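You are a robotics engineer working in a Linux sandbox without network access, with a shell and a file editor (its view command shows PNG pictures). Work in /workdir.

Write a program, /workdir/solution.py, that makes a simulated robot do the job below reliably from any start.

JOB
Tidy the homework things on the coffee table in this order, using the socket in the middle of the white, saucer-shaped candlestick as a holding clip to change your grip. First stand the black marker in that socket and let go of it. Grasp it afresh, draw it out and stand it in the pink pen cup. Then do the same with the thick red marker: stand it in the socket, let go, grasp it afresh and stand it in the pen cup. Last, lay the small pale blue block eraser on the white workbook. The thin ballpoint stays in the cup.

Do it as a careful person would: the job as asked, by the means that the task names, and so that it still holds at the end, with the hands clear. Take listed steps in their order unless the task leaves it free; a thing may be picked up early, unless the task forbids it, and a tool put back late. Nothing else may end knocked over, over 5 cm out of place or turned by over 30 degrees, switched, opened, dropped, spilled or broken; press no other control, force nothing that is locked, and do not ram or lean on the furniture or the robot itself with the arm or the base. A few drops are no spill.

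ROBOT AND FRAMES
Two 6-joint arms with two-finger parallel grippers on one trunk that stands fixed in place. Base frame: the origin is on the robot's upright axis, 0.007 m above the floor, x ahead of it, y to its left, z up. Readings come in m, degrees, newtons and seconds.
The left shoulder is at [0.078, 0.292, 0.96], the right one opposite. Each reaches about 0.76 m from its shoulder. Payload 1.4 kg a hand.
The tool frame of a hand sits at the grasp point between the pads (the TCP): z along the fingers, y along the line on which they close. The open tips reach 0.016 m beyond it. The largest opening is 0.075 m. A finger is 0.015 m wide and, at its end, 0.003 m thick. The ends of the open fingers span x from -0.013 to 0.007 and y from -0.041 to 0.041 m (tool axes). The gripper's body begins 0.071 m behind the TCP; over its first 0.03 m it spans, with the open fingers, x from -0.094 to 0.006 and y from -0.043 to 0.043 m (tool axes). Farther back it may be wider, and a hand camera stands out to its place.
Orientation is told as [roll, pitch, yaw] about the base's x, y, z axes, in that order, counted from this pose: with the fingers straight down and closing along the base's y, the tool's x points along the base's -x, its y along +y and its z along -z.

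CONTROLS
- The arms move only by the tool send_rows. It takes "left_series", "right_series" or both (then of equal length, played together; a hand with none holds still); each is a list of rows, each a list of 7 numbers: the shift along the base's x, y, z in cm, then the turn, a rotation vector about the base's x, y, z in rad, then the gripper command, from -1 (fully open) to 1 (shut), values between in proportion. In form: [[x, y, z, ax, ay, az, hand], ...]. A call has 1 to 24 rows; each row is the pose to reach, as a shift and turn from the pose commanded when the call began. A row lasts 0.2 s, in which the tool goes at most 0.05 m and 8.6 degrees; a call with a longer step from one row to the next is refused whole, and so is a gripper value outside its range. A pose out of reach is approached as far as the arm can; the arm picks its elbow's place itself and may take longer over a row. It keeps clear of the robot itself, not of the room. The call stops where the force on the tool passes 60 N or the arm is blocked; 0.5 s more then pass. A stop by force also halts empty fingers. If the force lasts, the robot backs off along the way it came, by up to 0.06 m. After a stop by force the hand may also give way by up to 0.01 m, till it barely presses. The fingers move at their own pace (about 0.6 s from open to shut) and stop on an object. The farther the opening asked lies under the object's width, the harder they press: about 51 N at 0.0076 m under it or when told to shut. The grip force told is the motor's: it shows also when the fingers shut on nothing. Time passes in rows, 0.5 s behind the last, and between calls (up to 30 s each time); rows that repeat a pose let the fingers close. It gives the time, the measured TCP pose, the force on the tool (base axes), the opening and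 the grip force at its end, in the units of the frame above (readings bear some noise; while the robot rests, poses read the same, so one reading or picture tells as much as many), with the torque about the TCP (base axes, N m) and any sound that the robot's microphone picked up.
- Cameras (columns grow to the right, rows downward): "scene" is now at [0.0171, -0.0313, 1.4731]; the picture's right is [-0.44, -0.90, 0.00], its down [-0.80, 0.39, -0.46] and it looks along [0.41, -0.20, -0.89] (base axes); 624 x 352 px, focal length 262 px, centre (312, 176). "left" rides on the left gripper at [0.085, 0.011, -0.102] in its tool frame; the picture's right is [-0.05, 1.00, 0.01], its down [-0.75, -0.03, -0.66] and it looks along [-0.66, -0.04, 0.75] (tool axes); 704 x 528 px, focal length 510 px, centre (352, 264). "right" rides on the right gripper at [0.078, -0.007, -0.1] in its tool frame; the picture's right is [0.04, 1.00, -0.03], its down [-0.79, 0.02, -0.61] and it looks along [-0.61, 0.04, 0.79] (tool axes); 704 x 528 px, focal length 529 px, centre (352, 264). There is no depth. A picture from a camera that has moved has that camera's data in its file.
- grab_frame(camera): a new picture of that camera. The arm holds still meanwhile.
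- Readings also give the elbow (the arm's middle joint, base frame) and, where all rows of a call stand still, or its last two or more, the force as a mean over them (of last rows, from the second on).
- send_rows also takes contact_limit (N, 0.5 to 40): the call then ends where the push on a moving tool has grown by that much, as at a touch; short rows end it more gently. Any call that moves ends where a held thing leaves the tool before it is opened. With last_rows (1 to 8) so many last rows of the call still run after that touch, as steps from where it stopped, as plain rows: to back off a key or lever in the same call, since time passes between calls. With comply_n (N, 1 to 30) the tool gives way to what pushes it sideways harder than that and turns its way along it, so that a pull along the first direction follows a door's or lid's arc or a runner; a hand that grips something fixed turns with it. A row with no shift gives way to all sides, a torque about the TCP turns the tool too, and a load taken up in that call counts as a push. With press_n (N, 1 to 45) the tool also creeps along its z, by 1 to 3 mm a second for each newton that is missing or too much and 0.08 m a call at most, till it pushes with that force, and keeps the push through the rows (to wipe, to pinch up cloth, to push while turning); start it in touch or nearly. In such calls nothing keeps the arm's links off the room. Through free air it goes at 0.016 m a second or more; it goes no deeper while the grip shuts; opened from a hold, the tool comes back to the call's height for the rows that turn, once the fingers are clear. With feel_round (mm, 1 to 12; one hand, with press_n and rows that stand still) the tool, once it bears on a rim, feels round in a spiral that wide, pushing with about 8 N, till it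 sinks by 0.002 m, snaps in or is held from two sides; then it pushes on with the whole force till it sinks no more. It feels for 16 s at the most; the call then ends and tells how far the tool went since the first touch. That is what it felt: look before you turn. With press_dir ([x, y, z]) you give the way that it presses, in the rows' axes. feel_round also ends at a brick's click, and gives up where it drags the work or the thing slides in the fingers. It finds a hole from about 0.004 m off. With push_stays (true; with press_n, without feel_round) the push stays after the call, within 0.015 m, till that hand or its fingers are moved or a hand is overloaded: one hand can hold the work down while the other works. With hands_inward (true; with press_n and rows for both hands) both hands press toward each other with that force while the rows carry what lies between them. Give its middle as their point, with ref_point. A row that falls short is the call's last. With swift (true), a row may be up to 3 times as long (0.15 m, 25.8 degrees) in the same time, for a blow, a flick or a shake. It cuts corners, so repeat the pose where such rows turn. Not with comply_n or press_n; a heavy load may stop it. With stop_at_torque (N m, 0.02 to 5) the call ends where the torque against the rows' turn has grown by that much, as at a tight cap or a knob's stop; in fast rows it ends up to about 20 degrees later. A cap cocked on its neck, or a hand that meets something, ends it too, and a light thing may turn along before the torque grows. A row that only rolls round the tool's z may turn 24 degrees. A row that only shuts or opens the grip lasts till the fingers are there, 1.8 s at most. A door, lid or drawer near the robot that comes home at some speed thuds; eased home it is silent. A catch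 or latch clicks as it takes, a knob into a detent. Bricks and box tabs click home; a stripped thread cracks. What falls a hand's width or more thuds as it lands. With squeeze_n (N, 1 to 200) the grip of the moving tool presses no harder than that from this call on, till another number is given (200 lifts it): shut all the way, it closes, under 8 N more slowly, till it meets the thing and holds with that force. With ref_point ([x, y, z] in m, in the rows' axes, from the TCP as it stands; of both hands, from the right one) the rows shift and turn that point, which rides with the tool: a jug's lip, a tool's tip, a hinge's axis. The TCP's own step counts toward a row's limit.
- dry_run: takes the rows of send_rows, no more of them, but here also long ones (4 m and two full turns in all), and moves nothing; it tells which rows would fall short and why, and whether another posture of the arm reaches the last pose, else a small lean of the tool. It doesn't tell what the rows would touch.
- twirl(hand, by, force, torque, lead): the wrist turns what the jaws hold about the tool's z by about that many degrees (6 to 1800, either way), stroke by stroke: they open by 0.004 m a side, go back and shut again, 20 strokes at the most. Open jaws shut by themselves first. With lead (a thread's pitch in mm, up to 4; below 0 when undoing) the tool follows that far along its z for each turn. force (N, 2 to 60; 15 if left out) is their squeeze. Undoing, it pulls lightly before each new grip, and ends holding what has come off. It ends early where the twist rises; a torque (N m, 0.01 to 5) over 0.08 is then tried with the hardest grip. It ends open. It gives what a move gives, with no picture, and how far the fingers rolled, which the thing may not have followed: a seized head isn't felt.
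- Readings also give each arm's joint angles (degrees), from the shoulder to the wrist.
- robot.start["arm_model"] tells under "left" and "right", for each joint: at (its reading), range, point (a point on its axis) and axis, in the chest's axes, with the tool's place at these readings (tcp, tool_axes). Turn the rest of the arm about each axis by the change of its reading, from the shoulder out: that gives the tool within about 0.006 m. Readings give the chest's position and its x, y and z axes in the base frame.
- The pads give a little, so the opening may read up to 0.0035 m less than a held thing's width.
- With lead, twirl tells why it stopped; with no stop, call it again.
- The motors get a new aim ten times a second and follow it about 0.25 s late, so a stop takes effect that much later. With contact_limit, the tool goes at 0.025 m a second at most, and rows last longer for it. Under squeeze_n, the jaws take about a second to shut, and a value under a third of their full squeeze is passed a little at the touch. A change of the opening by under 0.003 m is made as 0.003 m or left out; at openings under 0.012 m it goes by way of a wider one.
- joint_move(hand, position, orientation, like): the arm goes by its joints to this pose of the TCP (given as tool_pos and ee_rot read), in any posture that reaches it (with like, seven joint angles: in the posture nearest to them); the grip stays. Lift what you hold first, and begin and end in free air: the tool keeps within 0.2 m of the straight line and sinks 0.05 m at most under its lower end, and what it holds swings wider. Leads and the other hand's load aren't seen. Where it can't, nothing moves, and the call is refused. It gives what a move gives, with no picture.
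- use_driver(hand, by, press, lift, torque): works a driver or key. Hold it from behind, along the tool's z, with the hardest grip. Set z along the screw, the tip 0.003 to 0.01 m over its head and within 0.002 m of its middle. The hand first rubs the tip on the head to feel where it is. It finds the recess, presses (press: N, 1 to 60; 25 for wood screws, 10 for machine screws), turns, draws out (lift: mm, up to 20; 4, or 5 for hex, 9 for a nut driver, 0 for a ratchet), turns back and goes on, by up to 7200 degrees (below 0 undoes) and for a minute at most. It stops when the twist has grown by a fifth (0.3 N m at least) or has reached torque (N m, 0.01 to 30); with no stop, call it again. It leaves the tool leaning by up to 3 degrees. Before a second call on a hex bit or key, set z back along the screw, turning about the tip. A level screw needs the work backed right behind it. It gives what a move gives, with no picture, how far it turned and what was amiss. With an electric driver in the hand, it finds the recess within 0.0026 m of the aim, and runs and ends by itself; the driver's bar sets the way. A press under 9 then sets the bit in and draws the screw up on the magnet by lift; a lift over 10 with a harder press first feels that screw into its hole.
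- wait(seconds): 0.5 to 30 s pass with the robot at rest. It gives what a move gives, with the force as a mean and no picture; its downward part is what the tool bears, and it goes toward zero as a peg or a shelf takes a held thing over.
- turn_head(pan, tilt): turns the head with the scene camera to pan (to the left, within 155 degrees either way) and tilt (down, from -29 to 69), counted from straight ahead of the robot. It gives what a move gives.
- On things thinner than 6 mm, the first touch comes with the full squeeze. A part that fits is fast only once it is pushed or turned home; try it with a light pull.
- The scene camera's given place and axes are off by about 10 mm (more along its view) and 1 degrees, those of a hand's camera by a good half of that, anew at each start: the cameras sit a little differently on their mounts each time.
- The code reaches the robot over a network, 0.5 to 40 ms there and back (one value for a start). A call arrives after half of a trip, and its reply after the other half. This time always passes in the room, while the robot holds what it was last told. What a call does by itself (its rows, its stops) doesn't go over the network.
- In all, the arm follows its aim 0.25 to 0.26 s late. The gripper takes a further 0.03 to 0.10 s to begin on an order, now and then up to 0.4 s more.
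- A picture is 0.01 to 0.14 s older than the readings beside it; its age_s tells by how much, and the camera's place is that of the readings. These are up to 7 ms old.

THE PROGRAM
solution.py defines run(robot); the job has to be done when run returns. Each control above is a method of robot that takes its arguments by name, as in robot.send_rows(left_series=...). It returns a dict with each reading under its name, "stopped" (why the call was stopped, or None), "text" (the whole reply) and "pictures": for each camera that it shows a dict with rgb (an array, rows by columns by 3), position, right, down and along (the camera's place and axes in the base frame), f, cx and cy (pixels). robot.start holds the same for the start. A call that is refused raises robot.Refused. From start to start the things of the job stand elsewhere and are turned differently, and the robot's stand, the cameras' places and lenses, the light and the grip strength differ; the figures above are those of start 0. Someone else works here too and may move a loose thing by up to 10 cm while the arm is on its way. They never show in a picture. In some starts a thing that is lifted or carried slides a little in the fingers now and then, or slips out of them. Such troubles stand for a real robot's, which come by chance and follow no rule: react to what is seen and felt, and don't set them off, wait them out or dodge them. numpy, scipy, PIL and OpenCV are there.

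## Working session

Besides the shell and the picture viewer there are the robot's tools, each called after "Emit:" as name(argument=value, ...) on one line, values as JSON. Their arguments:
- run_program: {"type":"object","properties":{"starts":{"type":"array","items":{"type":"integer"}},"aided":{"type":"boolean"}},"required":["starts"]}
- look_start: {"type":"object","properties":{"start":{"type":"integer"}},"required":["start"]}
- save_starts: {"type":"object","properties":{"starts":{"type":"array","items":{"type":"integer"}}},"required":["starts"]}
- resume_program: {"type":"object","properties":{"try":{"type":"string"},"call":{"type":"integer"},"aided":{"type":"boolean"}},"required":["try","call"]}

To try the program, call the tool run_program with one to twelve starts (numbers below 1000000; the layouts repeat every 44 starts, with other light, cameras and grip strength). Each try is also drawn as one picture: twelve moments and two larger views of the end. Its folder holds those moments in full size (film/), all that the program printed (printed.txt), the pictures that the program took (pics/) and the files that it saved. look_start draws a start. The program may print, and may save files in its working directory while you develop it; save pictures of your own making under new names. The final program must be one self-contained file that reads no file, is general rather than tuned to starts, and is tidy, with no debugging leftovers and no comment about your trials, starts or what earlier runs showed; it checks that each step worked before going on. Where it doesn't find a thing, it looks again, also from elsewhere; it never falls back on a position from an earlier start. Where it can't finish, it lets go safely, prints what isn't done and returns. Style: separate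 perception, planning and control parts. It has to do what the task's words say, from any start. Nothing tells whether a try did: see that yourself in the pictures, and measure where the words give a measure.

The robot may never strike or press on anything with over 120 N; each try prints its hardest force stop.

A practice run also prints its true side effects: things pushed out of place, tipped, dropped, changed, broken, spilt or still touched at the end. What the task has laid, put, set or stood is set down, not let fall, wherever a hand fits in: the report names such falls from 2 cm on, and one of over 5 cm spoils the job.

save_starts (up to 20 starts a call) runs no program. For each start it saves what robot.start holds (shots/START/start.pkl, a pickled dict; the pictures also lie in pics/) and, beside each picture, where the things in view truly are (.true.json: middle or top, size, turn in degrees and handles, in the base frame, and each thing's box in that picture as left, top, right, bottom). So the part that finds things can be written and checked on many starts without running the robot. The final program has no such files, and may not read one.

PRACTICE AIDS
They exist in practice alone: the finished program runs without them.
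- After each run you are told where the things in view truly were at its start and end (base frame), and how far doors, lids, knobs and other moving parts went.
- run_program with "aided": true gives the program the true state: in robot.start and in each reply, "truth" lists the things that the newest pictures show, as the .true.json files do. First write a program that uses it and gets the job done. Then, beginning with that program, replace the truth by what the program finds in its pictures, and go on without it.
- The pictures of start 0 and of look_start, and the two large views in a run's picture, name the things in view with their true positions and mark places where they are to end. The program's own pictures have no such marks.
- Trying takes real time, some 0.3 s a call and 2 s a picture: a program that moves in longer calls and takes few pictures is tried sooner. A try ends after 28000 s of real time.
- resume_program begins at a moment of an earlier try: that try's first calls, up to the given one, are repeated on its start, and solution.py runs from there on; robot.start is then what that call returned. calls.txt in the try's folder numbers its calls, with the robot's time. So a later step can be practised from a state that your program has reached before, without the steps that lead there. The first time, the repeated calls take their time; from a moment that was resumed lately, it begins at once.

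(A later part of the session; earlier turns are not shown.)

```bash
cd /workdir/dev && cat parts/p4_plan.py
```

```text
# ======================================================================================
# Planning, 1: free space, routes and viewpoints
# ======================================================================================

RANDOM = np.random.default_rng(0)
FINGERS_DOWN = turn(np.pi * Y)
FINGERTIP = np.array([0.005, 0.0, 0.0155])
ENOUGH = 0.012  # clearance or reach margin beyond which a plan gets no better
EXPLORED_RADIUS, CLUTTER_HEIGHT = 0.25, 0.15  # farther from the known things, others may stand

# The hand as balls (x, y, z, radius) in mm; a finger's y counts from its pad. Fingertips and
# loads are meant to touch things, so their balls are smaller by ENOUGH.
FINGER_BALLS = np.array([(2, 1.5, 13, -10), (0, 3, -2, -8), (-16, 3, -2, -8), (0, 6, -22, 4),
                         (-34, 5, -24, 5), (-2, 11, -48, 13), (-32, 9, -50, 13), (-60, 6, -48, 12),
                         (-85, 6, -60, 13), (-4, 13, -72, 14), (-45, 10, -72, 14)]) / 1000
BODY_BALLS = np.array([(x, y, -88, 24) for x in (-76, -44, -12) for y in (-25, 25)]
                      + [(-44, 0, z, 43) for z in (-115, -155, -190)] + [(40, 0, -115, 18)]) / 1000
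WRIST_MOTOR = np.array([(-45, 0, 0), (-72, 0, 0), (-50, 0, -40)]) / 1000  # in the flange's axes
LINK_RADIUS = 0.04


class Space:
    """The room that one arm has, with its present load and a given opening."""

    def __init__(self, arm, world, opening=None, without=(), loaded=True, other_stays=False):
        self.linkage, self.floor = arm.linkage(), world.table.height()
        self.explored = KDTree(np.reshape(world.supported + list(world.last_place.values()), (-1, 3))[:, :2])
        self.capsules = world.capsules(without) + [(0 * Z, 0.85 * Z, 0.09)]
        self.capsules.append((*(np.outer([-0.4, 0.4], Y) + [STAND_EDGE_X - 0.03, 0, STAND_Z - 0.06]), 0.045))
        joints = arm.other.joints() if other_stays else parked(arm.other.side)
        other = [origin(f) for f in arm.other.linkage().frames(joints)[1:]]
        self.capsules += [(a, b, 0.065) for a, b in zip(other, other[1:])]
        finger = FINGER_BALLS + [0, (arm.opening if opening is None else opening) / 2, 0, 0]
        balls = [finger, finger * [1, -1, 1, 1], BODY_BALLS, np.r_[origin(arm.mount()), 0.022]]
        load = arm.load
        self.leeway = 0.07 if load else 0.4
        if load and loaded:
            extent = load.kind.extent()
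            spine = np.outer(np.linspace(-0.5, 0.5, 15), np.eye(3)[extent.argmax()] * np.ptp(extent))
            middle = (load.kind.corners.min(0) + load.kind.corners.max(0)) / 2
            balls.append(np.c_[place(load.local(), spine + middle), np.full(15, extent.min() / 2 - ENOUGH)])
        self.balls = np.vstack(balls)

    def clearance(self, q):
        _, elbow, wrist, flange, tool = self.linkage.frames(q)
        forearm = np.linspace(origin(elbow), origin(wrist), 5, axis=-2)
        centres = np.concatenate([place(tool, self.balls[:, :3]), place(flange, WRIST_MOTOR), forearm], -2)
        height = centres[..., 2] - self.floor
        explored = EXPLORED_RADIUS - self.explored.query(centres[..., :2])[0]
        distance = np.clip(explored, height - CLUTTER_HEIGHT, height)
        for a, b, radius in self.capsules:
            distance = np.minimum(distance, segment_distance(centres, a, b) - radius)
        return (distance - np.r_[self.balls[:, 3], [LINK_RADIUS] * 8]).min(-1)

    def ease(self, *stages, enough=ENOUGH):
        """For stacks of tool poses: the least of reach margin and clearance over the stages."""
        def least(*stages):
            joints = [self.linkage.joints(poses) for poses in stages]
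            ease = np.min([np.minimum(self.linkage.margin(q) * 2, enough) for q in joints], 0)
            for q in joints:
                hopeful = ease > -0.001
                if hopeful.any():
                    ease[hopeful] = np.minimum(ease[hopeful], self.clearance(q[hopeful]))
            return ease

        return in_batches(least, *(poses.reshape(-1, 4, 4) for poses in stages)).reshape(stages[0].shape[:-2])

    def route(self, start, goal):
        """Joint waypoints of a short way that keeps well clear, and its least clearance."""
        best = np.linspace(start, goal, 4)
        for count, spread in ((1, 0), (120, 1.0), (60, 0.4), (60, 0.2)):
            paths = np.repeat(best[None], count, 0)
            if spread == 1.0:
                paths[1:, 1:3] = start + times(RANDOM.uniform([0, 0.6], [0.4, 1], (count - 1, 2)), goal - start)
                paths[1:, 1:3] += times(RANDOM.uniform(0, 1, (count - 1, 2)), np.array([0, -35, 25, 10, 0, 0]) * DEG)
            noise = RANDOM.normal(0, np.array([5, 7, 9, 9, 6, 6]) * DEG, (count - 1, 2, 6))
            paths[1:, 1:3] += spread * noise * RANDOM.uniform(0.1, 1, (count - 1, 1, 1))
            q = np.linspace(paths[:, :-1], paths[:, 1:], 10, axis=2).reshape(count, -1, 6)
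            steps = norm(np.gradient(q, axis=1) * [0.5, 0.5, 0.4, 0.25, 0.2, 0.12])
            clearance = self.clearance(q)
            tight = np.maximum(0.055 - clearance, 0) / 0.02
            strained = np.maximum(0.004 - self.linkage.margin(q), 0) / 0.002
            hand = origin(self.linkage.tool(q))
            astray = np.maximum(segment_distance(hand, hand[0, 0], hand[0, -1]) - self.leeway, 0) / 0.03
            cost = (steps * (1 + tight ** 4 + strained ** 2 + astray ** 2)).sum(1)
            best, least = paths[cost.argmin()], clearance[cost.argmin()].min()
            if count == 1 and cost[0] < 1.1 * steps.sum():
                break
        return best[1:], least


def viewpoints(arm, world, points, distances, tilts, count=5000):
    """Reachable joint poses whose picture would show the points.

    Gives the joints, the camera poses and the share of the points in plain view.
    """
    view = arm.blank_view()
    roomy = cv2.erode(view.free, np.ones((25, 25)), borderValue=0)
    middle = (points.min(0) + points.max(0)) / 2
    lean = times(np.tan(RANDOM.uniform(*tilts, count) * DEG), heading(RANDOM.uniform(0, 7, count)))
    ray = unit(lean - Z)
    aim = view.rays(view.centre + RANDOM.uniform([-110, -190], [110, 10], (count, 2)))
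    cameras = (shift(middle - times(RANDOM.uniform(*distances, count), ray)) @ swing(-Z, ray) @ FINGERS_DOWN
               @ turn(times(RANDOM.uniform(-np.pi, np.pi, count), Z)) @ swing(aim, Z))
    tools = cameras @ inverse(arm.mount())
    usable = Space(arm, world).ease(tools, enough=0.05) > 0.03
    cameras, tools = cameras[usable], tools[usable]
    if not len(tools):
        raise OutOfSight('no viewpoint is in reach')
    shown = sample(roomy, view.pixels(place(inverse(cameras), points)), cv2.INTER_NEAREST) > 0
    if CUP in world.things:
        cup = world.things[CUP].position()
        sight = np.linspace(points[None], origin(cameras)[:, None], 12)
        behind = (segment_distance(sight, cup + 0.03 * Z, cup + 0.1 * Z) < 0.05).any(0)
        shown &= ~behind | (norm((points - cup) * LEVEL) < 0.07) & (points[:, 2] > cup[2] + 0.04)
    return arm.joints_for(tools), cameras, shown.mean(-1)


def outskirts(body):
    """Points on and just round a resting thing: what a good picture of it shows."""
    base = footing(body)
    corners = place(inverse(base), body.corners())
    low, high = corners.min(0) - 0.015 * LEVEL, corners.max(0) + 0.015 * LEVEL
    return place(base, np.stack(grid(*[np.linspace(*ends) for ends in zip(low, high, (4, 3, 2))]), -1))


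def plan_view(arm, world, points, distances=(0.22, 0.42), tilts=(0, 35), unlike=()):
    """Joints for a near, steep view of the points, from another side than the views `unlike`."""
    q, cameras, shown = viewpoints(arm, world, points, distances, tilts)
    offset = origin(cameras) - points.mean(0)
    merit = 6 * shown - 3 * norm(offset) + 3 * unit(offset)[:, 2] - 0.12 * norm(q - arm.joints())
    novelty = 0.35
    for view in unlike:
        novelty = np.minimum(novelty, norm(unit(offset) - unit(origin(view.camera()) - points.mean(0))))
    return q[(merit + 4 * novelty).argmax()]


def plan_calibration(arm, world, count):
    """Views of the candlestick and the cup from postures that differ as much as possible."""
    points = np.vstack([world.things[CANDLESTICK].corners()[::2], world.things[CUP].corners()[::8]])
    q, _, shown = viewpoints(arm, world, points, (0.25, 0.48), (0, 42), count=12000)
    q = q[shown >= min(0.9, np.quantile(shown, 0.7))]
    chosen = [q[norm(q - arm.joints()).argmin()]]
    while len(chosen) < count:
        gaps = norm((q[:, None] - chosen) * [1.5, 1.5, 1.2, 1, 1, 0.45]).min(1)
        chosen.append(q[gaps.argmax()])
    tours = np.array([[chosen[0], *rest] for rest in itertools.permutations(chosen[1:])])
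    return tours[abs(np.diff(tours, axis=1)).max(-1).sum(1).argmin()]


def parked(side):
    return np.array([SIDES[side] * 48, 22, 108, 38, 0, 0]) * DEG


# ======================================================================================
# Planning, 2: grips and places
# ======================================================================================

class Grips:
    """Tool poses in a thing's frame, how much each is disliked, and each one's ease later on."""

    def __init__(self, poses, dislike):
        self.poses, self.dislike = poses, dislike
        self.later = {side: np.full(len(poses), ENOUGH) for side in SIDES}


def pen_grip(height, slant, pad):
    """The tool's pose on a pen that rises along z from the origin; slant 0 is from above."""
    return shift(times(height, Z)) @ turn(times(np.pi - slant, Y)) @ turn(np.pi * Z) @ shift(-pad)


def lying_grips(pen, end, height, slant, bank):
    """Grips on a lying pen, in its footing; height counts from the plain (1) or cap end (-1)."""
    pad = FINGERTIP - pen.radius * (times(np.cos(slant), X) + times(np.sin(slant), Z))
    upright = pen_grip(height, slant, pad)
    lying = turn(times((1 - end) * np.pi / 2, Z)) @ pen.rest @ shift(-pen.length / 2 * Z)
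    return lying @ turn(times(bank, Z)) @ upright, upright


def socket_stances(world):
    """Poses for the lower end of a pen in the socket, and how much each is disliked."""
    leans = np.vstack([0 * X] + [tilt * DEG * heading(np.arange(6) * 60 * DEG) for tilt in (3, 6)])
    lean, spin = grid(np.arange(len(leans)), np.arange(0, 360, 6) * DEG)
    floor = world.things[CANDLESTICK].position() + SOCKET_FLOOR * Z
    return shift(floor) @ turn(leans[lean]) @ turn(times(spin, Z)), 0.05 * norm(leans[lean])


def socket_ease(space, tools):
    return space.ease(tools, shift(0.1 * Z) @ tools, shift(0.025 * Z) @ tools @ shift(-0.05 * Z))


def plan_socket_stance(arm, world):
    """How to stand the held marker in the socket, counted from the candlestick's middle."""
    stances, dislike = socket_stances(world)
    tools = stances @ arm.load.grip()
    ease = socket_ease(Space(arm, world, 0.06, loaded=False), tools)
    merit = ease - dislike - 0.0005 * abs(arm.joints_for(tools)[:, 5])
    return shift(-world.things[CANDLESTICK].position()) @ stances[merit.argmax()]


def grips_for_socket(arms, world, pen):
    """Grips on a lying marker from which the hand can turn it upright and see its lower end."""
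    heights = np.arange(pen.length - 0.095, pen.length - 0.044, 0.01)
    slants = np.arange(50, 81, 6) * DEG
    bank, height, slant = grid(np.array([-9, 0, 9]) * DEG, heights, slants)
    poses, upright = lying_grips(pen, 1, height, slant, bank)
    grips = Grips(poses, 0.012 * abs(bank) + 0.03 * (slant - 63 * DEG) ** 2
                  + 0.04 * abs(height - heights[1]))
    stances, dislike = socket_stances(world)
    for side, arm in arms.items():
        space = Space(arm, world, 0.06, without=[pen])
        tools = stances @ upright[:len(heights) * len(slants), None]
        grips.later[side] = np.tile((socket_ease(space, tools) - dislike).max(1), 3)
    return grips


def grips_for_carrying(kind):
    """Grips from above on a lying marker, or on the eraser by its sides or by its ends."""
    if kind is ERASER:
        way, slant, bank = grid(np.arange(8), np.arange(-48, 49, 12) * DEG, np.arange(-18, 19, 9) * DEG)
        yaw, off = np.c_[grid([0, np.pi], [-0.014, 0, 0.014]), grid([-np.pi / 2, np.pi / 2], 0)][:, way]
        by_ends = way >= 6
        bank = np.where(by_ends, 0.4 * bank, bank)
        poses = (shift(0.007 * Z + times(off, X)) @ turn(times(yaw, Z)) @ turn(times(bank, X))
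                 @ turn(times(slant, Y)) @ FINGERS_DOWN @ shift([0.002, 0, -0.015]))
        return Grips(poses, 0.15 * abs(off) + 0.004 * abs(slant) + 0.016 * abs(bank) + 0.003 * by_ends)
    end, off, slant = grid([1, -1], np.arange(-0.045, 0.061, 0.015), np.arange(39, 100, 5) * DEG)
    return Grips(lying_grips(kind, end, kind.length / 2 + off, slant, 0)[0],
                 0.04 * abs(off) + 0.008 * (slant - 75 * DEG) ** 2)


def lowering_ease(space, tools):
    return space.ease(tools, shift(0.05 * Z) @ tools)


def workbook_spots(world):
    """Footings for the eraser well inside the workbook, and how much each is disliked."""
    x, y, yaw = grid(np.linspace(-0.09, 0.09, 7), np.linspace(-0.05, 0.05, 5), np.arange(0, 360, 20) * DEG)
    spots = shift(np.c_[x, y, 0 * x + WORKBOOK.extent()[2]]) @ turn(times(yaw, Z))
    return footing(world.things[WORKBOOK]) @ spots, 0.06 * np.hypot(x, 1.5 * y)


def grips_for_workbook(arms, world):
    grips = grips_for_carrying(ERASER)
    spots, dislike = workbook_spots(world)
    for side, arm in arms.items():
        space = Space(arm, world, 0.045, without=[ERASER, WORKBOOK])
        grips.later[side] = (lowering_ease(space, spots[::5] @ grips.poses[:, None]) - dislike[::5]).max(1)
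    return grips


def plan_laying(arm, world, spots, dislike, without=()):
    """The best (merit, footing, grip) to lay the load down at one of these footings."""
    grips = [arm.load.kind.rest @ turn(roll * Z) @ inverse(arm.load.local()) for roll in (0, np.pi)]
    grip = min(grips, key=lambda grip: grip[2, 2])
    ease = lowering_ease(Space(arm, world, arm.opening + 0.02, without, loaded=False), spots @ grip)
    merit = ease - dislike - 0.0005 * norm(arm.joints_for(spots @ grip) - arm.joints())
    return merit.max(), spots[merit.argmax()], grip


def pick_opening(world, kind, grip):
    """Wide for tolerance, but narrow where the fingers lean sideways or pass close to a neighbour."""
    if kind is ERASER:
        return np.where(abs(grip[..., 0, 1]) > 0.5, FULLY_OPEN, 0.045)
    middle = world.things[kind].position()
    gap = min(segment_distance(middle, a, b) - radius for a, b, radius in world.capsules([kind]))
    wide = np.minimum(2 * gap - 0.014, 0.036 - 0.05 * abs(grip[..., 2, 1]))
    return (np.maximum(wide, 0.023) + 0.025 * abs(grip[..., 0, 1])).round(3)


def pick_merits(arm, world, kind, footings, grips):
    """For each footing and grip, how good it is to pick the thing up so; less so where the like has failed."""
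    later, openings = grips.later[arm.side], pick_opening(world, kind, grips.poses)
    merits = np.full((len(footings), len(later)), -1.0)
    for opening in np.unique(openings[later > 0]):
        these = (later > 0) & (openings == opening)
        tools = footings[:, None] @ grips.poses[these]
        ease = lowering_ease(Space(arm, world, opening, without=[kind]), tools)
        failed = sum(np.exp(-(((tools - miss) * [1, 1, 1, 30]) ** 2).sum((-1, -2))) for miss in arm.misses)
        merits[:, these] = np.minimum(ease, later[these]) + 0.2 * (ease + later[these] - 2 * ENOUGH) - 0.003 * failed
    return merits - grips.dislike - 0.001 * (not arm.calibration.done)


def plan_pick(arms, world, kind, grips):
    """The best (merit, arm, grip) for a thing as it lies."""
    here = footing(world.things[kind])[None]
    options = [(pick_merits(arm, world, kind, here, grips)[0], arm) for arm in arms.values()]
    merits, arm = max(options, key=lambda option: option[0].max())
    return merits.max(), arm, grips.poses[merits.argmax()]


def room_at(world, kind, footings):
    """How far the other things are from the middle line of one that lies at these footings."""
    spine = place(footings, np.outer(np.linspace(-0.5, 0.5, 11), kind.extent().max() * X) + 0.008 * Z)
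    return np.min([segment_distance(spine, a, b) - r for a, b, r in world.capsules([kind])], (0, 2))


def askew(world, kind, grips, skew, bank):
    """These grips with the hand rolled round the pen, and turned so that the shutting fingers turn the pen."""
    pivots = shift(origin(grips.poses) * X + origin(kind.rest))
    turns = pivots @ turn(skew * Z) @ turn(bank * X) @ inverse(pivots)
    cramped = np.maximum(0.025 - room_at(world, kind, footing(world.things[kind]) @ turns), 0)
    return Grips(turns @ grips.poses, grips.dislike + 0.008 * abs(skew) + 0.1 * bank ** 2 + cramped * bool(skew))


def free_spots(world, kind, count):
    """Footings clear of the other things, between places where the table is known to bear."""
    borne = np.vstack([world.supported, world.things[CANDLESTICK].corners()])
    hull = cv2.convexHull(borne[:, :2].astype(np.float32))
    tries = RANDOM.uniform(hull.min((0, 1)), hull.max((0, 1)), (30 * count, 2))
    inside = np.array([cv2.pointPolygonTest(hull, tuple(p), True) for p in tries]) > 0.005
    centres = np.c_[tries[inside], np.full(inside.sum(), world.table.height())]
    spots = shift(centres) @ turn(times(RANDOM.uniform(-np.pi, np.pi, len(centres)), Z))
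    room = room_at(world, kind, spots)
    roomy = np.argsort(-np.minimum(room, 0.025), kind='stable')[:count]
    return spots[roomy], room[roomy]


def plan_relay(arms, world, kind, grips):
    """How to lay a thing on its way to where one of the wanted grips is in reach.

    Gives the merit, the arm, the grip to pick with, and the footing and grip to lay with.
    """
    spots, room = free_spots(world, kind, 250 if kind is ERASER else 700)
    carrying = grips_for_carrying(kind)
    turns = zip(*grid(np.arange(-40, 41, 8) * DEG, np.arange(-14, 15, 7) * DEG))
    picking = [carrying] if kind is ERASER else [askew(world, kind, carrying, *angles) for angles in turns]
    here = np.array([[pick_merits(arm, world, kind, footing(world.things[kind])[None], way)[0] for way in picking]
                     for arm in arms.values()])
    there = np.array([pick_merits(arm, world, kind, spots, carrying) for arm in arms.values()])
    there = np.minimum(there, room[:, None] - 0.012)
    onward = np.max([pick_merits(arm, world, kind, spots, grips) for arm in arms.values()], (0, 2))[:, None]
    second_leg = np.minimum(there, np.minimum(there, onward).max(1, keepdims=True)).max((0, 2))[:, None]
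    onward = np.maximum(onward, second_leg - 0.005) + 0.03 * np.minimum(room[:, None] - 0.05, 0)
    stages = np.broadcast_arrays(here.max(1, keepdims=True), there, onward)
    merits = 0.8 * np.min(stages, 0) + 0.2 * np.mean(stages, 0)
    side, spot, grip = np.unravel_index(merits.argmax(), merits.shape)
    way = picking[here[side, :, grip].argmax()]
    return merits.max(), list(arms.values())[side], way.poses[grip], spots[spot], carrying.poses[grip]


def cup_stances(world, pen, count=6):
    """Poses for a pen's lower end in the cup, clear of wall and other pens, and their dislike."""
    foot_way, foot_out, top_way, top_out = grid(np.arange(12) * 30 * DEG, [0.003, 0.007, 0.0105],
                                                np.arange(18) * 20 * DEG, [0.005, 0.011, 0.017])
    foot = times(foot_out, heading(foot_way)) + CUP_FLOOR * Z
    lean = unit(times(top_out, heading(top_way)) + CUP_TOP * Z - foot)
    stances = shift(world.things[CUP].position() + foot) @ swing(Z, lean)
    spine = place(stances, np.outer(np.linspace(0.006, 0.23, 30), Z))
    room = np.minimum(CUP_FLOOR_RADIUS + 0.002 - foot_out, CUP_TOP_RADIUS - 0.01 - top_out) - pen.radius
    for other in world.pens_in(CUP):
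        distance = segment_distance(spine, *pen_ends(other.pose(), other.kind)).min(1)
        room = np.minimum(room, distance - pen.radius - other.kind.radius)
    dislike = 0.01 * np.arccos(lean[:, 2]) - room
    best = [np.where(top_way == way, dislike, 1).argmin() for way in np.unique(top_way)]
    best = sorted(best, key=lambda i: dislike[i])[:count]
    stance, spin = grid(best, np.arange(0, 360, 12) * DEG)
    return stances[stance] @ turn(times(spin, Z)), 1.5 * (dislike[stance] - dislike.min())


CUP_HOVER = CUP_TOP + 0.025


def cup_ease(arm, world, pen, stances, grip):
    space = Space(arm, world, 0.035, without=[pen, CUP], loaded=False)
    return space.ease(stances @ shift(CUP_HOVER * Z) @ grip, stances @ grip)


def plan_cup_stance(arm, world):
    """How to stand the held marker in the cup, counted from the cup's middle."""
    stances, dislike = cup_stances(world, arm.load.kind)
    ease = cup_ease(arm, world, arm.load.kind, stances, arm.load.grip())
    merit = ease - dislike - 0.0005 * norm(arm.joints_for(stances @ arm.load.grip()) - arm.joints())
    return shift(-world.things[CUP].position()) @ stances[merit.argmax()]


def lower_end(body):
    """The frame at a standing pen's lower end, with z up along the pen."""
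    low, high = pen_ends(body.pose(), body.kind)
    return shift(low) @ swing(Z, unit(high - low))


def plan_regrasp(arms, world, pen):
    """The best (merit, arm, grip) near the top of the pen in the socket, with the cup in mind."""
    slants = np.array([-55, -40, -25, -12, 0, 10, 20, 32, 44, 56, 66]) * DEG
    hides_end = np.exp(-((slants - 38 * DEG) / (14 * DEG)) ** 2) + 1.2 * (slants < 0)
    upright = pen_grip(pen.length - 0.026 + 0 * slants, slants, np.array([-0.004, 0, 0.004]))
    grips = turn(times(np.arange(0, 360, 10) * DEG, Z)) @ upright[:, None]
    foot = lower_end(world.things[pen])
    stances, dislike = cup_stances(world, pen)
    options = []
    for arm in arms.values():
        later = (cup_ease(arm, world, pen, stances, upright[:, None]) - dislike).max(1)[:, None]
        space = Space(arm, world, 0.045, without=[pen])
        now = space.ease(foot @ grips, foot @ grips @ shift(-0.06 * Z), shift(origin(foot) + 0.06 * Z) @ grips)
        twist = norm(arm.joints_for(foot @ grips)[..., 4:])
        merits = (0.8 * np.minimum(now, later) + 0.1 * (now + later) - 0.0005 * twist
                  - (0.005 * hides_end + 0.001 * abs(slants - 10 * DEG))[:, None]
                  - 0.002 * (not arm.calibration.done))
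        options.append((merits.max(), arm, grips.reshape(-1, 4, 4)[merits.argmax()]))
    return max(options, key=lambda option: option[0])
```

```bash
cd /workdir/dev && cat parts/p2b_pens.py; cat inj5.py; cat devtail.py
```

```text
# ======================================================================================
# Perception, 3: pens. They are glossy and mirror their surroundings, so they are known by
# their edges alone, whichever side is lighter: both flanks, both ends and the cap's groove.
# ======================================================================================

def facing_pose(body, view):
    """A pen's pose in the camera's axes, spun so that its x points toward the camera."""
    pose = inverse(view.camera()) @ body.pose(view)
    middle, along = origin(pose), axis(pose, 2)
    front = unit(times(dot(middle, along), along) - middle)
    return frame(np.stack([front, np.cross(along, front), along], -1), middle)


def broadside(facing):
    """How much a view of a pen counts: nothing from its end, fully from a little aside."""
    return np.clip(-6 * dot(unit(origin(facing)), axis(facing, 0)) - 0.3, 0, 1)


def pen_contrast(body, views):
    """How a pen stands out from both its sides: a rough measure that bears a few millimetres' error."""
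    z, y = grid(np.linspace(-0.4, 0.45, 10) * body.kind.length, np.array([-1.5, -0.5, 0.5, 1.5]) * body.kind.radius)
    total = 0
    for view in views:
        facing = facing_pose(body, view)
        pixels = view.pixels(place(facing, times(y, Y) + times(z, Z))).reshape(-1, 10, 4, 2)
        left, inner, right = norm(np.diff(sample(view.colours()[0], pixels), axis=2)).T
        contrast = np.maximum(np.minimum(left, right) - 0.3 * inner, 0) * view.shows(pixels.mean(2)).T
        total = total + (0.5 + 0.5 * broadside(facing)) * np.sqrt(saturate(contrast / 4).mean(0))
    return total


def pen_edges(body, view):
    """How clearly the picture shows each piece of the flanks, and each of the three marks."""
    facing = facing_pose(body, view)
    middle, along = origin(facing), axis(facing, 2)
    way = unit(view.pixels(middle + 0.001 * along) - view.pixels(middle))[..., None, None, :]
    marks = body.kind.marks
    hidden_face = marks[:, :1, 2] * (dot(middle, along)[..., None, None] + marks[:, :1, 2]) > 0
    marks = np.where((hidden_face | [[False], [True], [False]])[..., None], marks, marks * [-1, 1, 1])

    def clearness(groups, normal, play):
        points = place(facing[..., None, :, :], groups)
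        pixels = view.pixels(points)
        shown = view.shows(pixels)
        share = (shown / np.maximum(shown.sum(-1, keepdims=True), 5)).astype(np.float32)[..., None, :]
        play = np.clip(0.00045 * view.focal / points[..., 2:].mean(-2, keepdims=True), play, 2.2)
        best = 0
        for step, weight in ((-play, 0.75), (0, 1), (play, 0.75)):
            slopes = [share @ sample(s, pixels + step * normal) for s in view.colours()[1]]
            slope = np.stack(slopes, -1)[..., 0, :, :]
            across, aslant = norm(dot(slope, normal)), norm(dot(slope, normal[..., ::-1] * [1, -1]))
            best = np.maximum(best, weight * (across - aslant))
        return np.where(shown.mean(-1) > 0.35, saturate(best / 1.5), np.nan)

    return clearness(body.kind.flanks, way[..., ::-1] * [1, -1], 0.9), clearness(marks, way, 1.5)


def pen_likeness(body, views):
    """From 0 to 1, how much the pictures look like the pen at its present pose."""
    total = weights = 0
    for view in views:
        weight = broadside(facing_pose(body, view))
        flanks, marks = (np.log((0.12 + np.nan_to_num(clear, nan=0.25)) / 0.37).mean(-1)
                         for clear in pen_edges(body, view))
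        total = total + weight * (flanks + body.mark_share * (marks - flanks))
        weights = weights + weight
    return 0.37 * np.exp(total / np.maximum(weights, 0.6 * len(views))) - 0.12


def pen_colour(body, views, from_part=-0.45):
    """The share of a pen that has its colour, from a part of its length above the middle on."""
    z, y = grid(np.linspace(from_part, 0.46, 8) * body.kind.length, np.linspace(-0.5, 0.5, 5) * body.kind.radius)
    shares = []
    for view in views:
        pixels = view.pixels(place(facing_pose(body, view), times(y, Y) + times(z, Z)))
        pixels = pixels.reshape(pixels.shape[:-2] + (8, 5, 2))
        coloured = body.kind.colour(*np.moveaxis(sample(view.rgb, pixels).astype(np.float32), -1, 0))
        shares.append(np.where(view.shows(pixels[..., 2, :]), coloured, 0.5).mean(-1))
    return np.mean(shares, 0)


def climb(body, views, *searches):
    """Move a pen to where it looks most alike; a search maps its errors' indices to (span, step)."""
    def likeness_at(errors):
        body.error.value = errors
        return pen_likeness(body, views)

    for search in searches:
        offsets = [[0.0]] * 6
        for index, (span, step) in search.items():
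            offsets[index] = np.arange(-span, span + step / 2, step)
        trials = body.error.value + np.stack(grid(*offsets), -1)
        likeness = in_batches(likeness_at, trials)
        best = (likeness - 0.02 * np.log1p(norm(trials / body.error.sigma) ** 2)).argmax()
        body.error.value, body.score = trials[best], likeness[best]
    return body


def most_alike(bodies, least):
    return max([body for body in bodies if body.score > least], key=lambda body: body.score, default=None)


# A pen's errors: shifts along its x (down, as it lies), y (aside) and z, and turns about x and y.
SINK, ASIDE, SLIDE, VEER, PITCH = range(5)
ACROSS = {ASIDE: (0.009, 0.0006), VEER: (3 * DEG, 0.5 * DEG)}
ACROSS_FINELY = {ASIDE: (0.0015, 0.00025), VEER: (1.25 * DEG, 0.25 * DEG)}
LENGTHWISE = {SLIDE: (0.09, 0.001)}
SHIFT_FINELY = {SINK: (0.002, 0.001), ASIDE: (0.001, 0.0005), SLIDE: (0.004, 0.0005)}
PITCH_FINELY = {SINK: (0.003, 0.0005), PITCH: (2 * DEG, 0.25 * DEG)}
SETTLED = {PITCH: (1.2 * DEG, 0.2 * DEG), SLIDE: (0.003, 0.001)}
IN_THE_FINGERS = {PITCH: (24 * DEG, 0.4 * DEG), SLIDE: (0.05, 0.0008)}


def measure_held(load, views):
    """How a pen sits in the fingers: as it was grasped, unless it is plainly seen to have slid."""
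    views = [view.duplicate() for view in views]
    for view in views:
        view.hide_hand(margin=0)
        for edge in view.known_edges:
            cv2.polylines(view.free, [edge.round().astype(np.int32)], True, 0, 7)
    steady = climb(Held(load.kind, load.local()), views, ACROSS_FINELY, SETTLED, ACROSS_FINELY)
    slid = climb(Held(load.kind, load.local()), views,
                 ACROSS_FINELY, IN_THE_FINGERS, ACROSS_FINELY, PITCH_FINELY, SHIFT_FINELY)
    least_colour = 0.86 if load.kind is BLACK else 0.63  # the table, too, passes for black
    for body in (steady, slid):
        body.end_clearness = max(np.nan_to_num(pen_edges(body, view)[1][0]) for view in views)
        body.well_seen = body.score > 0.37 and pen_colour(body, views) > least_colour
    slight = norm(pen_ends(slid.local(), load.kind)[0] - pen_ends(steady.local(), load.kind)[0]) < 0.012
    better = slid.score > steady.score + 0.08 and slid.end_clearness > 0.4
    return slid if better and (slight or slid.well_seen) else steady

# the first grasp of each marker from the table is believed 14-24 degrees steeper than it is
_pick, _N, _R = Hands.pick, {}, np.random.default_rng()
def _wrong(s, arm, kind, grip):
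    _pick(s, arm, kind, grip)
    if kind is not ERASER and kind not in _N:
        _N[kind] = 1; H = arm.load.local(); b = Held(kind, H); d = _R.uniform(10, 22) * DEG * _R.choice([-1, 1])
        b.error.value[PITCH] = d; arm.load = Held(kind, b.local())
        TRACE.append('INJECT slant %.0f believed %.0f' % tuple(np.arctan2(P[0, 2], -P[2, 2]) / DEG for P in (H, b.local())))
Hands.pick = _wrong
_mh = measure_held
def measure_held(load, views):
    b = _mh(load, views); TRACE[-1] += ' well %d end %.2f slant %.0f' % (b.well_seen, b.end_clearness, np.arctan2(b.local()[0, 2], -b.local()[2, 2]) / DEG); return b
IN_THE_FINGERS[PITCH] = (6 * DEG, 0.4 * DEG)


# ---- dev only
import pickle, time, traceback
LOG, TRACE = [], []
class Tap:
    def __init__(s, robot):
        s.r, s.start, s.Refused = robot, robot.start, robot.Refused
        s.log('start', {}, robot.start)
    def log(s, name, k, r):
        LOG.append((name, k, {**r, 'pictures': {c: {a: b for a, b in p.items() if a != 'rgb'} for c, p in r.get('pictures', {}).items()}}))
    def __getattr__(s, name):
        def call(**k):
            _flush()
            r = getattr(s.r, name)(**k); s.log(name, k, r); return r
        return call
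def _short(a):
    if isinstance(a, Kind): return a.name
    if isinstance(a, Arm): return a.side
    if isinstance(a, Body): return '%s:%.2f' % (a.kind.name, getattr(a, 'score', -1))
    if isinstance(a, (float, np.floating)): return '%.4f' % a
    if isinstance(a, (bool, np.bool_, str)) or a is None: return str(a)
    if isinstance(a, tuple): return ' '.join(filter(None, map(_short, a)))
    if isinstance(a, np.ndarray) and a.shape == (3,): return str(a.round(2))
    return ''
DEPTH = [0]
def _trace(owner, name):
    f = owner[name] if isinstance(owner, dict) else getattr(owner, name)
    def g(*a, **k):
        i = len(TRACE); TRACE.append('%3d %s%s(%s)' % (len(LOG) - 1, ' ' * DEPTH[0], name, _short(a))); DEPTH[0] += 1
        try:
            r = f(*a, **k); TRACE[i] += ' -> ' + _short(r) if r is not None or name.startswith('detect') else ''; return r
        except Setback as e:
            TRACE[i] += ' !! %s' % e; raise
        finally: DEPTH[0] -= 1
    owner.__setitem__(name, g) if isinstance(owner, dict) else setattr(owner, name, g)
for _o, _ns in ((Job, [n for n in vars(Job) if n[0] != '_' and n != 'run']), (Scout, 'survey check find find_standing locate glance see_on_paper'.split()), (World, [n for n in vars(World) if n[:5] in ('detec', 'track')]),
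                (Arm, ['touch_down', 'grasp']), (globals(), ['plan_pick', 'plan_relay', 'plan_regrasp', 'measure_held'])):
    for _n in _ns: _trace(_o, _n)
VIEWS, PEND, JOB, PRIOR = [], [], [], {}
def _flush():
    while PEND and JOB:
        a, v, i = PEND.pop(); W = JOB[0].world
        if not i: continue
        th = {k.name: (b.pose(), b.carrier is W.table) for k, b in W.things.items()}
        VIEWS.append(dict(i=i, v=v, done=False, side=a.side, q=v.joints, prior=a.load and PRIOR[a.side], load=a.load and (a.load.kind.name, a.load.local()), f=v.focal, opening=v.opening, esize=ERASER.size.value,
                          npic=sum(len(r['pictures']) for _, _, r in LOG[1:i + 1])))
        for o in VIEWS:
            if not o['done']: o.update(cam=o['v'].camera(), tool=o['v'].tool(), h=W.table.height(), things=th, done=a.calibration.done)
            if o['done']: o['v'] = None
def _wrap(owner, name, after):
    f = getattr(owner, name)
    def g(s, *a, **k):
        r = f(s, *a, **k); after(s, r); return r
    setattr(owner, name, g)
_wrap(Arm, 'look', lambda s, v: PEND.append((s, v, len(LOG) - 1)))
_wrap(Arm, 'grasp', lambda s, r: PRIOR.__setitem__(s.side, (s.load.local(), len(LOG) - 1)))
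_wrap(Job, '__init__', lambda s, r: JOB.append(s))
_run = run
def run(robot):
    try: _run(Tap(robot))
    except Exception: print(traceback.format_exc()[-700:])
    finally:
        _flush(); pickle.dump([{k: v for k, v in o.items() if k != 'v'} for o in VIEWS], open('views.pkl', 'wb'))
        pickle.dump(LOG, open('log.pkl', 'wb')); open('trace.txt', 'w').write('\n'.join(TRACE) + '\n')
        import resource; open('use.txt', 'w').write('%d MB %d s\n' % (resource.getrusage(0).ru_maxrss // 1024, time.process_time()))
```

```bash
cd /workdir/dev && cat parts/p3_world.py; grep -n "class Held" -A32 parts/p2_fit.py
```

```text
# ======================================================================================
# Perception, 4: where the things are
# ======================================================================================

UNSURE_LIFTS = (-0.05, -0.025, 0.0, 0.025, 0.05)


def pen_ends(pose, pen):
    """The plain end and the cap end."""
    return place(pose, np.outer([-0.5, 0.5], pen.length * Z))


def run_together(a, b):
    """Whether two pens would take up the same room over a good part of their length."""
    spine = np.linspace(*pen_ends(a.pose(), a.kind), 20)
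    return (segment_distance(spine, *pen_ends(b.pose(), b.kind)) < 0.012).mean() > 0.3


def footing(body):
    """The level frame under a resting thing."""
    pose = body.pose() @ inverse(body.kind.rest)
    return shift(origin(pose)) @ turn(np.arctan2(pose[1, 0], pose[0, 0]) * Z)


def ways_to_stand(pen, holder):
    """Places of the lower end, and directions, that a pen can take in a holder."""
    if holder is CANDLESTICK:
        slopes = disc(0.64, 0.011)
        return times(SOCKET_FLOOR + 0.006 * norm(slopes), Z) - 0.013 * slopes, unit(Z + slopes)
    feet, tops = (disc(radius - pen.radius + 0.003, 0.003) for radius in (CUP_FLOOR_RADIUS, CUP_TOP_RADIUS))
    if pen is BALLPOINT:
        tops = (CUP_TOP_RADIUS - pen.radius) * heading(np.arange(0, 360, 3) * DEG)
    foot, top = grid(range(len(feet)), range(len(tops)))
    return feet[foot] + CUP_FLOOR * Z, unit(tops[top] - feet[foot] + (CUP_TOP - CUP_FLOOR) * Z)


class World:
    """The things' places and the cameras' errors, adjusted together over all sightings."""

    def __init__(self):
        self.table = Table()
        self.things = {}
        self.sightings = []
        self.supported, self.last_place = [], {}
        self.scene_mount = Unknown(0.01, 0.01, 0.015, *[1 * DEG] * 3)

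    def on_workbook(self, points):
        if WORKBOOK not in self.things:
            return False
        offsets = place(inverse(footing(self.things[WORKBOOK])), np.atleast_2d(points))
        return bool(np.all(abs(offsets[:, :2]) < WORKBOOK.extent()[:2] / 2))

    def resting(self, kind, position, yaw, play, lift=0.0):
        """A thing that rests on the table or the workbook; play is how far its height may seem off."""
        on_paper = kind in (BLACK, RED, ERASER) and self.on_workbook(position)
        lift = lift + on_paper * WORKBOOK.extent()[2]
        guess = shift(position * LEVEL + lift * Z) @ turn(yaw * Z) @ kind.rest
        if isinstance(kind, Pen):
            sigma = [play, 0.03, 0.03, 0.2, 0.7 * DEG, 0]
        else:
            sigma = [0.03, 0.03, play, 3 * play, 3 * play, 0.2 * (len(kind.yaws) > 1)]
        body = Body(kind, self.table, guess, sigma)
        if on_paper:
            body.cue = CUE_ON_PAPER[kind.cue]
        return body

    def detect(self, view, kind, centre, radius, lifts=(0.0,), least=0.45):
        """Search the table round a point for a resting thing, in one picture."""
        play = 0.02 if lifts is UNSURE_LIFTS else 0.005
        guesses = []
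        for lift in lifts:
            guesses += sweep(view, lambda at, yaw: self.resting(kind, at, yaw, play, lift),
                             centre, radius, 5 if len(lifts) == 1 else 2)
        return best_fit(guesses, [view], least)

    def detect_pen(self, view, pen, centre, radius):
        """Search the table round a point for a lying marker, in one picture."""
        rival, rest = self.things.get(RED) if pen is BLACK else None, view.duplicate()
        if rival:
            rest.hide(Outline(rival, view).pixels, margin=4)
        guesses = sweep(rest, lambda at, yaw: self.resting(pen, at, yaw, 0.003), centre, radius, 10)
        found = []
        for base in map(footing, guesses + [self.things[pen]] if pen in self.things else guesses):
            for flip in (0, np.pi):
                body = self.resting(pen, origin(base), turn_of(base)[2] + flip, 0.003)
                found.append(climb(body, [view], ACROSS_FINELY, LENGTHWISE, ACROSS, LENGTHWISE,
                                   ACROSS_FINELY, SHIFT_FINELY))
        found = [body for body in found if pen_colour(body, [view]) > 0.55]
        return most_alike([body for body in found if not (rival and run_together(body, rival))], 0.48)

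    def track_pen(self, view, pen):
        """Refine a marker's place sideways from a picture of a part of it; tells whether it is there."""
        known = self.things[pen]
        lying = known.carrier is self.table
        body = Body(pen, known.carrier, known.local(), [0.002, 0.002, 0.003, DEG, DEG, 0])
        if not lying:
            x, y, _ = origin(inverse(body.pose()) @ view.camera())
            body.guess = body.guess @ turn(np.arctan2(y, x) * Z)
        climb(body, [view], ACROSS, {SLIDE: (0.012, 0.0006)}, ACROSS_FINELY)
        flanks, marks = pen_edges(body, view)
        body.error.value[SLIDE] = 0
        there = np.nansum(flanks) > 0.45 * max(2, np.isfinite(flanks).sum()) and not np.all(marks < 0.25)
        if there and lying:
            farther = Body(pen, self.table, body.local(), np.ones(6))
            there = climb(farther, [view], {SLIDE: (0.11, 0.0008)}).score < body.score + 0.04
        if there and pen_colour(body, [view]) >= 0.5:
            self.things[pen] = body
        return self.things[pen] is body

    def detect_socket(self, view, known, radius):
        """Find the candlestick near a known place by its hole, where little else of it shows."""
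        x, y, _ = origin(view.camera()) - known.position()
        facing = shift(origin(known.local())) @ turn(np.arctan2(y, x) * Z)
        found = Body(CANDLESTICK, self.table, facing, [radius / 2, radius / 2, 0, 0, 0, 0])
        parts = [found, Body(SOCKET, found, np.eye(4), np.zeros(6))]
        outlines = [Outline(part, view) for part in parts]
        offsets = np.linspace(-radius, radius, 41)
        found.error.value = np.stack(grid(offsets, offsets, 0, 0, 0, 0), -1)
        support = sum(outline.support(3).mean(-1) for outline in outlines)
        found.error.value = found.error.value[(support - 4 * norm(found.error.value)).argmax()]
        fit(parts, [view], [found.error], reaches=(3, 2, 2))
        rim, hole = (Outline(part, view) for part in parts)
        view.known_edges.append(hole.pixels)
        return found if max(rim.score(), hole.score()) > 0.5 else None

    def put(self, kind, base):
        """Believe from now on that a thing rests at this footing, whatever was sighted before."""
        self.things[kind] = self.resting(kind, origin(base), turn_of(base)[2], 0.001)
        for pen in self.pens_in(kind):
            pen.carrier = self.things[kind]

    def sighted(self, found, view, same_within):
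        """Take in a detection; gives how far the thing is from where it was believed to be."""
        kind, known = found.kind, self.things.get(found.kind)
        gap = ground_gap(found, known) if known else np.inf
        self.last_place[kind] = found.position()
        if isinstance(kind, Pen):
            self.things[kind] = found
            return gap
        if gap > same_within:
            self.put(kind, footing(found))
        elif len(kind.yaws) > 1 and dot(axis(footing(found), 0), axis(footing(known), 0)) < 0:
            found = reverse(found)
        outline, = fit([found], [view], [found.error], reaches=(2.5, 2))
        outline.body = self.things[kind]
        outline.weights *= 1.0 if kind is CANDLESTICK else 0.4
        self.sightings.append(outline)
        return gap

    def refine(self):
        """Adjust everything to all sightings, and drop those that don't agree with the rest."""
        while self.sightings:
            unknowns = list(dict.fromkeys(u for s in self.sightings for u in s.unknowns()))
            adjust(self.sightings, unknowns, tolerance=1000, rounds=3)
            errors = [np.average(s.misfit() ** 2, weights=s.weights + 1e-9) for s in self.sightings]
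            if max(errors) < 2.5 ** 2:
                return
            del self.sightings[np.argmax(errors)]

    def shift_pens(self, offset):
        """Lying pens have no part in the adjustment; this lets them follow what it has shifted."""
        for kind, body in self.things.items():
            if isinstance(kind, Pen) and body.carrier is self.table:
                body.guess = shift(offset * LEVEL) @ body.guess

    def standing(self, pen, holder, foot, lean):
        """A pen that stands in a holder, with its lower end at foot (holder's axes)."""
        guess = shift(foot + lean * pen.length / 2) @ swing(Z, lean)
        sigma = [0.004, 0.004, 0.0015, 2.5 * DEG, 2.5 * DEG, 0]
        return Body(pen, self.things[holder], guess, sigma)

    def detect_standing(self, views, pen, holder):
        """Find how a pen stands in the socket or in the cup."""
        def rough_promise(feet, leans):
            trials = self.standing(pen, holder, feet, leans)
            return pen_contrast(trials, views) * (pen_colour(trials, views, 0.15) > 0.4)

        feet, leans = ways_to_stand(pen, holder)
        promise = in_batches(rough_promise, feet, leans)
        short_list = np.argsort(-promise)[:1000]
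        feet, leans = feet[short_list], leans[short_list]
        promise = promise[short_list] * pen_likeness(self.standing(pen, holder, feet, leans), views)
        found = []
        for _ in range(6):
            best = promise.argmax()
            found.append(climb(self.standing(pen, holder, feet[best], leans[best]), views,
                               *[PITCH_FINELY, ACROSS_FINELY, SHIFT_FINELY] * 2))
            promise[norm(leans - leans[best]) < 0.04] = 0
        found = [body for body in found if pen_colour(body, views, 0.15) > 0.4]
        return most_alike(found, 0.33 + 0.4 / len(views))

    def sight_standing(self, views, pen, holder):
        """Update the pens believed to be in a holder, and this one; gives those that are seen."""
        seen = []
        for kind in (BLACK, RED, BALLPOINT):
            if kind is BALLPOINT:
                views = [view.duplicate() for view in views]
                for view, marker in itertools.product(views, seen):
                    view.hide(Outline(self.things[marker], view).pixels, margin=2)
            found = (kind is pen or self.holder_of(kind) is holder) and self.detect_standing(views, kind, holder)
            if found:
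                self.things[kind] = found
                seen.append(kind)
        return seen

    def shows_on_paper(self, view):
        """Whether blue shows where the eraser is believed to be; its sunlit sides look like paper."""
        rim = Outline(self.things[ERASER], view).pixels
        inside, around = (rim.mean(0) + np.multiply.outer(scales, rim - rim.mean(0))
                          for scales in (np.linspace(0.3, 1.1, 9), [1.6, 2]))
        blueness = view.cue('blue on white')[0]
        paper = np.quantile(sample(blueness, around), 0.8)
        return ((sample(blueness, inside) > paper + 3) & view.shows(inside)).mean() > 0.06

    def holder_of(self, kind):
        return getattr(getattr(self.things.get(kind), 'carrier', None), 'kind', None)

    def pens_in(self, holder):
        return [body for kind, body in self.things.items() if self.holder_of(kind) is holder]

    def capsules(self, without=()):
        """The things as obstacles: (one end, other end, radius)."""
        found = []
        for kind, body in self.things.items():
            pose = body.pose()
            if kind in without:
                continue
            if self.holder_of(kind) is CANDLESTICK and not body.score:  # not yet seen, it may lean any way
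                found.append((*[origin(pose) + 0.01 * Z] * 2, 0.53 * kind.length))
            elif isinstance(kind, Pen):
                found.append((*pen_ends(pose, kind), kind.radius))
            elif kind is CUP:
                found.append((*place(pose, np.outer([0.03, 0.1], Z)), 0.046))
                if BALLPOINT not in self.things:
                    found.append((*place(pose, np.outer([0.13, 0.13], Z)), 0.068))
            elif kind is CANDLESTICK:
                found.append((*place(pose, np.outer([-0.05, -0.05], Z)), 0.09))
            elif kind is ERASER:
                found.append((*place(pose, np.outer([-0.022, 0.022], X) + 0.013 * Z), 0.018))
            else:
                for y in np.linspace(-0.093, 0.093, 7):
                    found.append((*place(pose, np.outer([-0.138, 0.138], X) + y * Y), 0.017))
        return found


def reverse(body):
    """The same resting thing, turned end for end."""
    rest = body.kind.rest
    guess = body.local() @ inverse(rest) @ turn(np.pi * Z) @ rest
    return Body(body.kind, body.carrier, guess, body.error.sigma)


def ground_gap(a, b):
    """How far apart two estimates of a resting thing are; along a pen it counts less."""
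    change = inverse(footing(b)) @ footing(a)
    weights = [0.4, 1, 0] if isinstance(a.kind, Pen) else LEVEL
    return norm(origin(change) * weights) + 0.3 * a.kind.extent().max() * abs(change[1, 0])
154:class Held(Body):
155-    """A thing between the pads: it can slide along them and turn about their line."""
156-
157-    def __init__(self, kind, held):
158-        self.pivot = frame(held[:3, :3], 0.006 * Z)
159-        self.well_seen, self.end_clearness = False, 0.0
160-        sigma = [0.0012, 0.0005, 0.0025, 0.7 * DEG, 1 * DEG, 0]
161-        super().__init__(kind, InHand(), inverse(self.pivot) @ held, sigma)
162-
163-    def local(self):
164-        return self.pivot @ nudge(self.error.value) @ self.guess
165-
166-    def grip(self):
167-        """The tool's pose in the frame at a pen's lower end."""
168-        return shift(self.kind.length / 2 * Z) @ inverse(self.local())
169-
170-
171-class Finger(Body):
172-    """A finger's outline as the hand's own camera sees it: outer edge, tip, inner edge."""
173-
174-    EDGE = np.array([(6.1, 20.9, -47), (5.9, 7, -13.2), (5.4, 2.7, 13.7), (5, 1.3, 15),
175-                     (3.8, 0.1, 14.6), (-4.3, -0.6, 12.6), (-19.6, 0.2, -0.2), (-45, 2, -28)]) / 1000
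176-
177-    def __init__(self, sign, opening):
178-        edge = (self.EDGE + opening / 2 * Y) * [1, sign, 1]
179-        super().__init__(Kind('finger', edge, 'steady', any_colour), InHand(), np.eye(4), np.zeros(6))
180-
181-    def silhouette(self, pixels):
182-        return np.arange(len(pixels))
183-
184-
185-# ======================================================================================
186-# Perception, 2: pictures, and the fitting of outlines to their edges
```

```bash
cd /workdir && ls; ls runs 2>/dev/null | tail -30; cd dev; cat sheet.py seq.py t_mh3.py; cat lint.py
```

```text
dev
pics
runs
shots
solution.py
start0
039_start4657
039_start4747
040_start4657
041_start4657
042_start4657
043_start4657
044_start4657
045_start4657
046_start4611
046_start4657
046_start4747
047_start5020
047_start5026
047_start5029
047_start5035
047_start5042
047_start5046
047_start5053
047_start5055
049_start4702
049_start4792
049_start4838
049_start4883
049_start5035
049_start5046
050_start4838
050_start4883
050_start5026
050_start5035
050_start5042
# per run: the second picture after each long series of moves (a marker set down and let go)
import os,sys
from PIL import Image, ImageDraw
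rows=[]
for run in sys.argv[1:]:
    d='/workdir/runs/%s_start%s'%tuple(run.split('_'))
    L=[l.split() for l in open(d+'/calls.txt')]
    pics=sorted(p for p in os.listdir(d+'/pics') if p.endswith('.png'))[3:]
    idx=[int(l[0]) for l in L if l[3]=='grab_frame']
    sel=[pics[k+1] for k in range(1,len(idx)-1) if idx[k]-idx[k-1]>=19]
    rows.append((run,d,sel[-6:]+[pics[-1]]))
W,H=264,198
im=Image.new('RGB',(W*max(len(r[2]) for r in rows),H*len(rows)));D=ImageDraw.Draw(im)
for j,(run,d,sel) in enumerate(rows):
    for i,p in enumerate(sel):
        im.paste(Image.open(d+'/pics/'+p).resize((W,H),Image.LANCZOS),(i*W,j*H));D.text((i*W+2,j*H+2),run+' '+p[:3],fill='yellow')
im.save('/workdir/dev/m.png')
import os,sys,glob
d=glob.glob('/workdir/runs/%s_start%s'%tuple(sys.argv[1].split('_')))[0]
L=[l.split() for l in open(d+'/calls.txt')]
pics=sorted(p for p in os.listdir(d+'/pics') if p.endswith('.png'))
if len(sys.argv)>2:
    from PIL import Image
    ns=[p for n in sys.argv[2:] for p in pics if p.startswith('%03d_'%int(n))]
    w=2 if len(ns)<=4 else 3; s=(704,528) if len(ns)<=2 else (528,396)
    im=Image.new('RGB',(s[0]*w,s[1]*((len(ns)+w-1)//w)))
    for i,n in enumerate(ns): im.paste(Image.open(d+'/pics/'+n).resize(s),((i%w)*s[0],(i//w)*s[1]))
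    im.save('/workdir/dev/m.png'); sys.exit()
k=3;out=[];t0=0
for l in L:
    t=float(l[1])
    if l[3]=='grab_frame':
        out.append('[%s %s]'%(l[0],pics[k][:5])); k+=1
    else: out.append('.' if t-t0<1.05 else '%.0f'%(t-t0))
    t0=t
print(''.join(out))
from lib import *
from t_mh import views_of
from t_mh2 import episodes
for E in episodes(sys.argv[1]):
    V,k=views_of(E);H=E[0]['prior'][0];out=[]
    for n in(1,2,3,len(V)):
        b=measure_held(Held(k,H),V[:n]);e=b.error.value;out.append((b.score,b.end_clearness,e[2]*1e3,e[4]/DEG))
    S=np.array([(o['hole'].position()-origin(o['things']['candlestick'][0]))[:2]*1e3 if o['hole'] else [np.nan]*2 for o in E])
    A=np.array(out);odd=abs(A[:,2]).max()>6 or abs(A[:,3]).max()>2
    print(E[0]['run'][1:3]+'_'+E[0]['run'][9:],k.name[0],E[0]['i'],*['%.2f e%.1f %.0f %.1f|'%o for o in out]*int(odd),*['%.0f,%.0f'%tuple(s) if s[0]==s[0] else '-' for s in S])
import ast,re,collections
s=open('/workdir/solution.py').read();t=ast.parse(s);W=collections.Counter(re.findall(r'\w+',s))
loads=collections.Counter([n.id for n in ast.walk(t) if isinstance(n,ast.Name) and isinstance(n.ctx,ast.Load)]+[n.attr for n in ast.walk(t) if isinstance(n,ast.Attribute) and isinstance(n.ctx,ast.Load)])
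for n in ast.walk(t):
    if isinstance(n,(ast.FunctionDef,ast.ClassDef)) and not loads[n.name] and n.name[0]!='_': print('unused',n.name)
    if isinstance(n,ast.Attribute) and isinstance(n.ctx,ast.Store) and not loads[n.attr]: print('attr',n.attr)
    if isinstance(n,ast.Name) and isinstance(n.ctx,ast.Store) and not loads[n.id] and n.id!='_': print('name',n.id,n.lineno)
    if isinstance(n,ast.FunctionDef):
        u={m.id for m in ast.walk(n) if isinstance(m,ast.Name) and isinstance(m.ctx,ast.Load)}
        for a in [a.arg for a in n.args.args]+[m.id for m in ast.walk(n) if isinstance(m,ast.Name) and isinstance(m.ctx,ast.Store)]:
            if a not in u and a not in('self','_'): print('local',n.name,a)
        d=n.args.args[len(n.args.args)-len(n.args.defaults):];off=n.args.args and n.args.args[0].arg=='self'
        calls=[c for c in ast.walk(t) if isinstance(c,ast.Call) and getattr(c.func,'attr',getattr(c.func,'id',''))==n.name]
        for a in d:
            i=n.args.args.index(a)-off
            if calls and n.name!='__init__' and not any(len(c.args)>i or any(k.arg in(a.arg,None) for k in c.keywords) for c in calls): print('default never given',n.name,a.arg)
L=s.split('\n');print(len(L),'lines; >110:',sum(len(l)>110 for l in L),'max',max(map(len,L)))
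```

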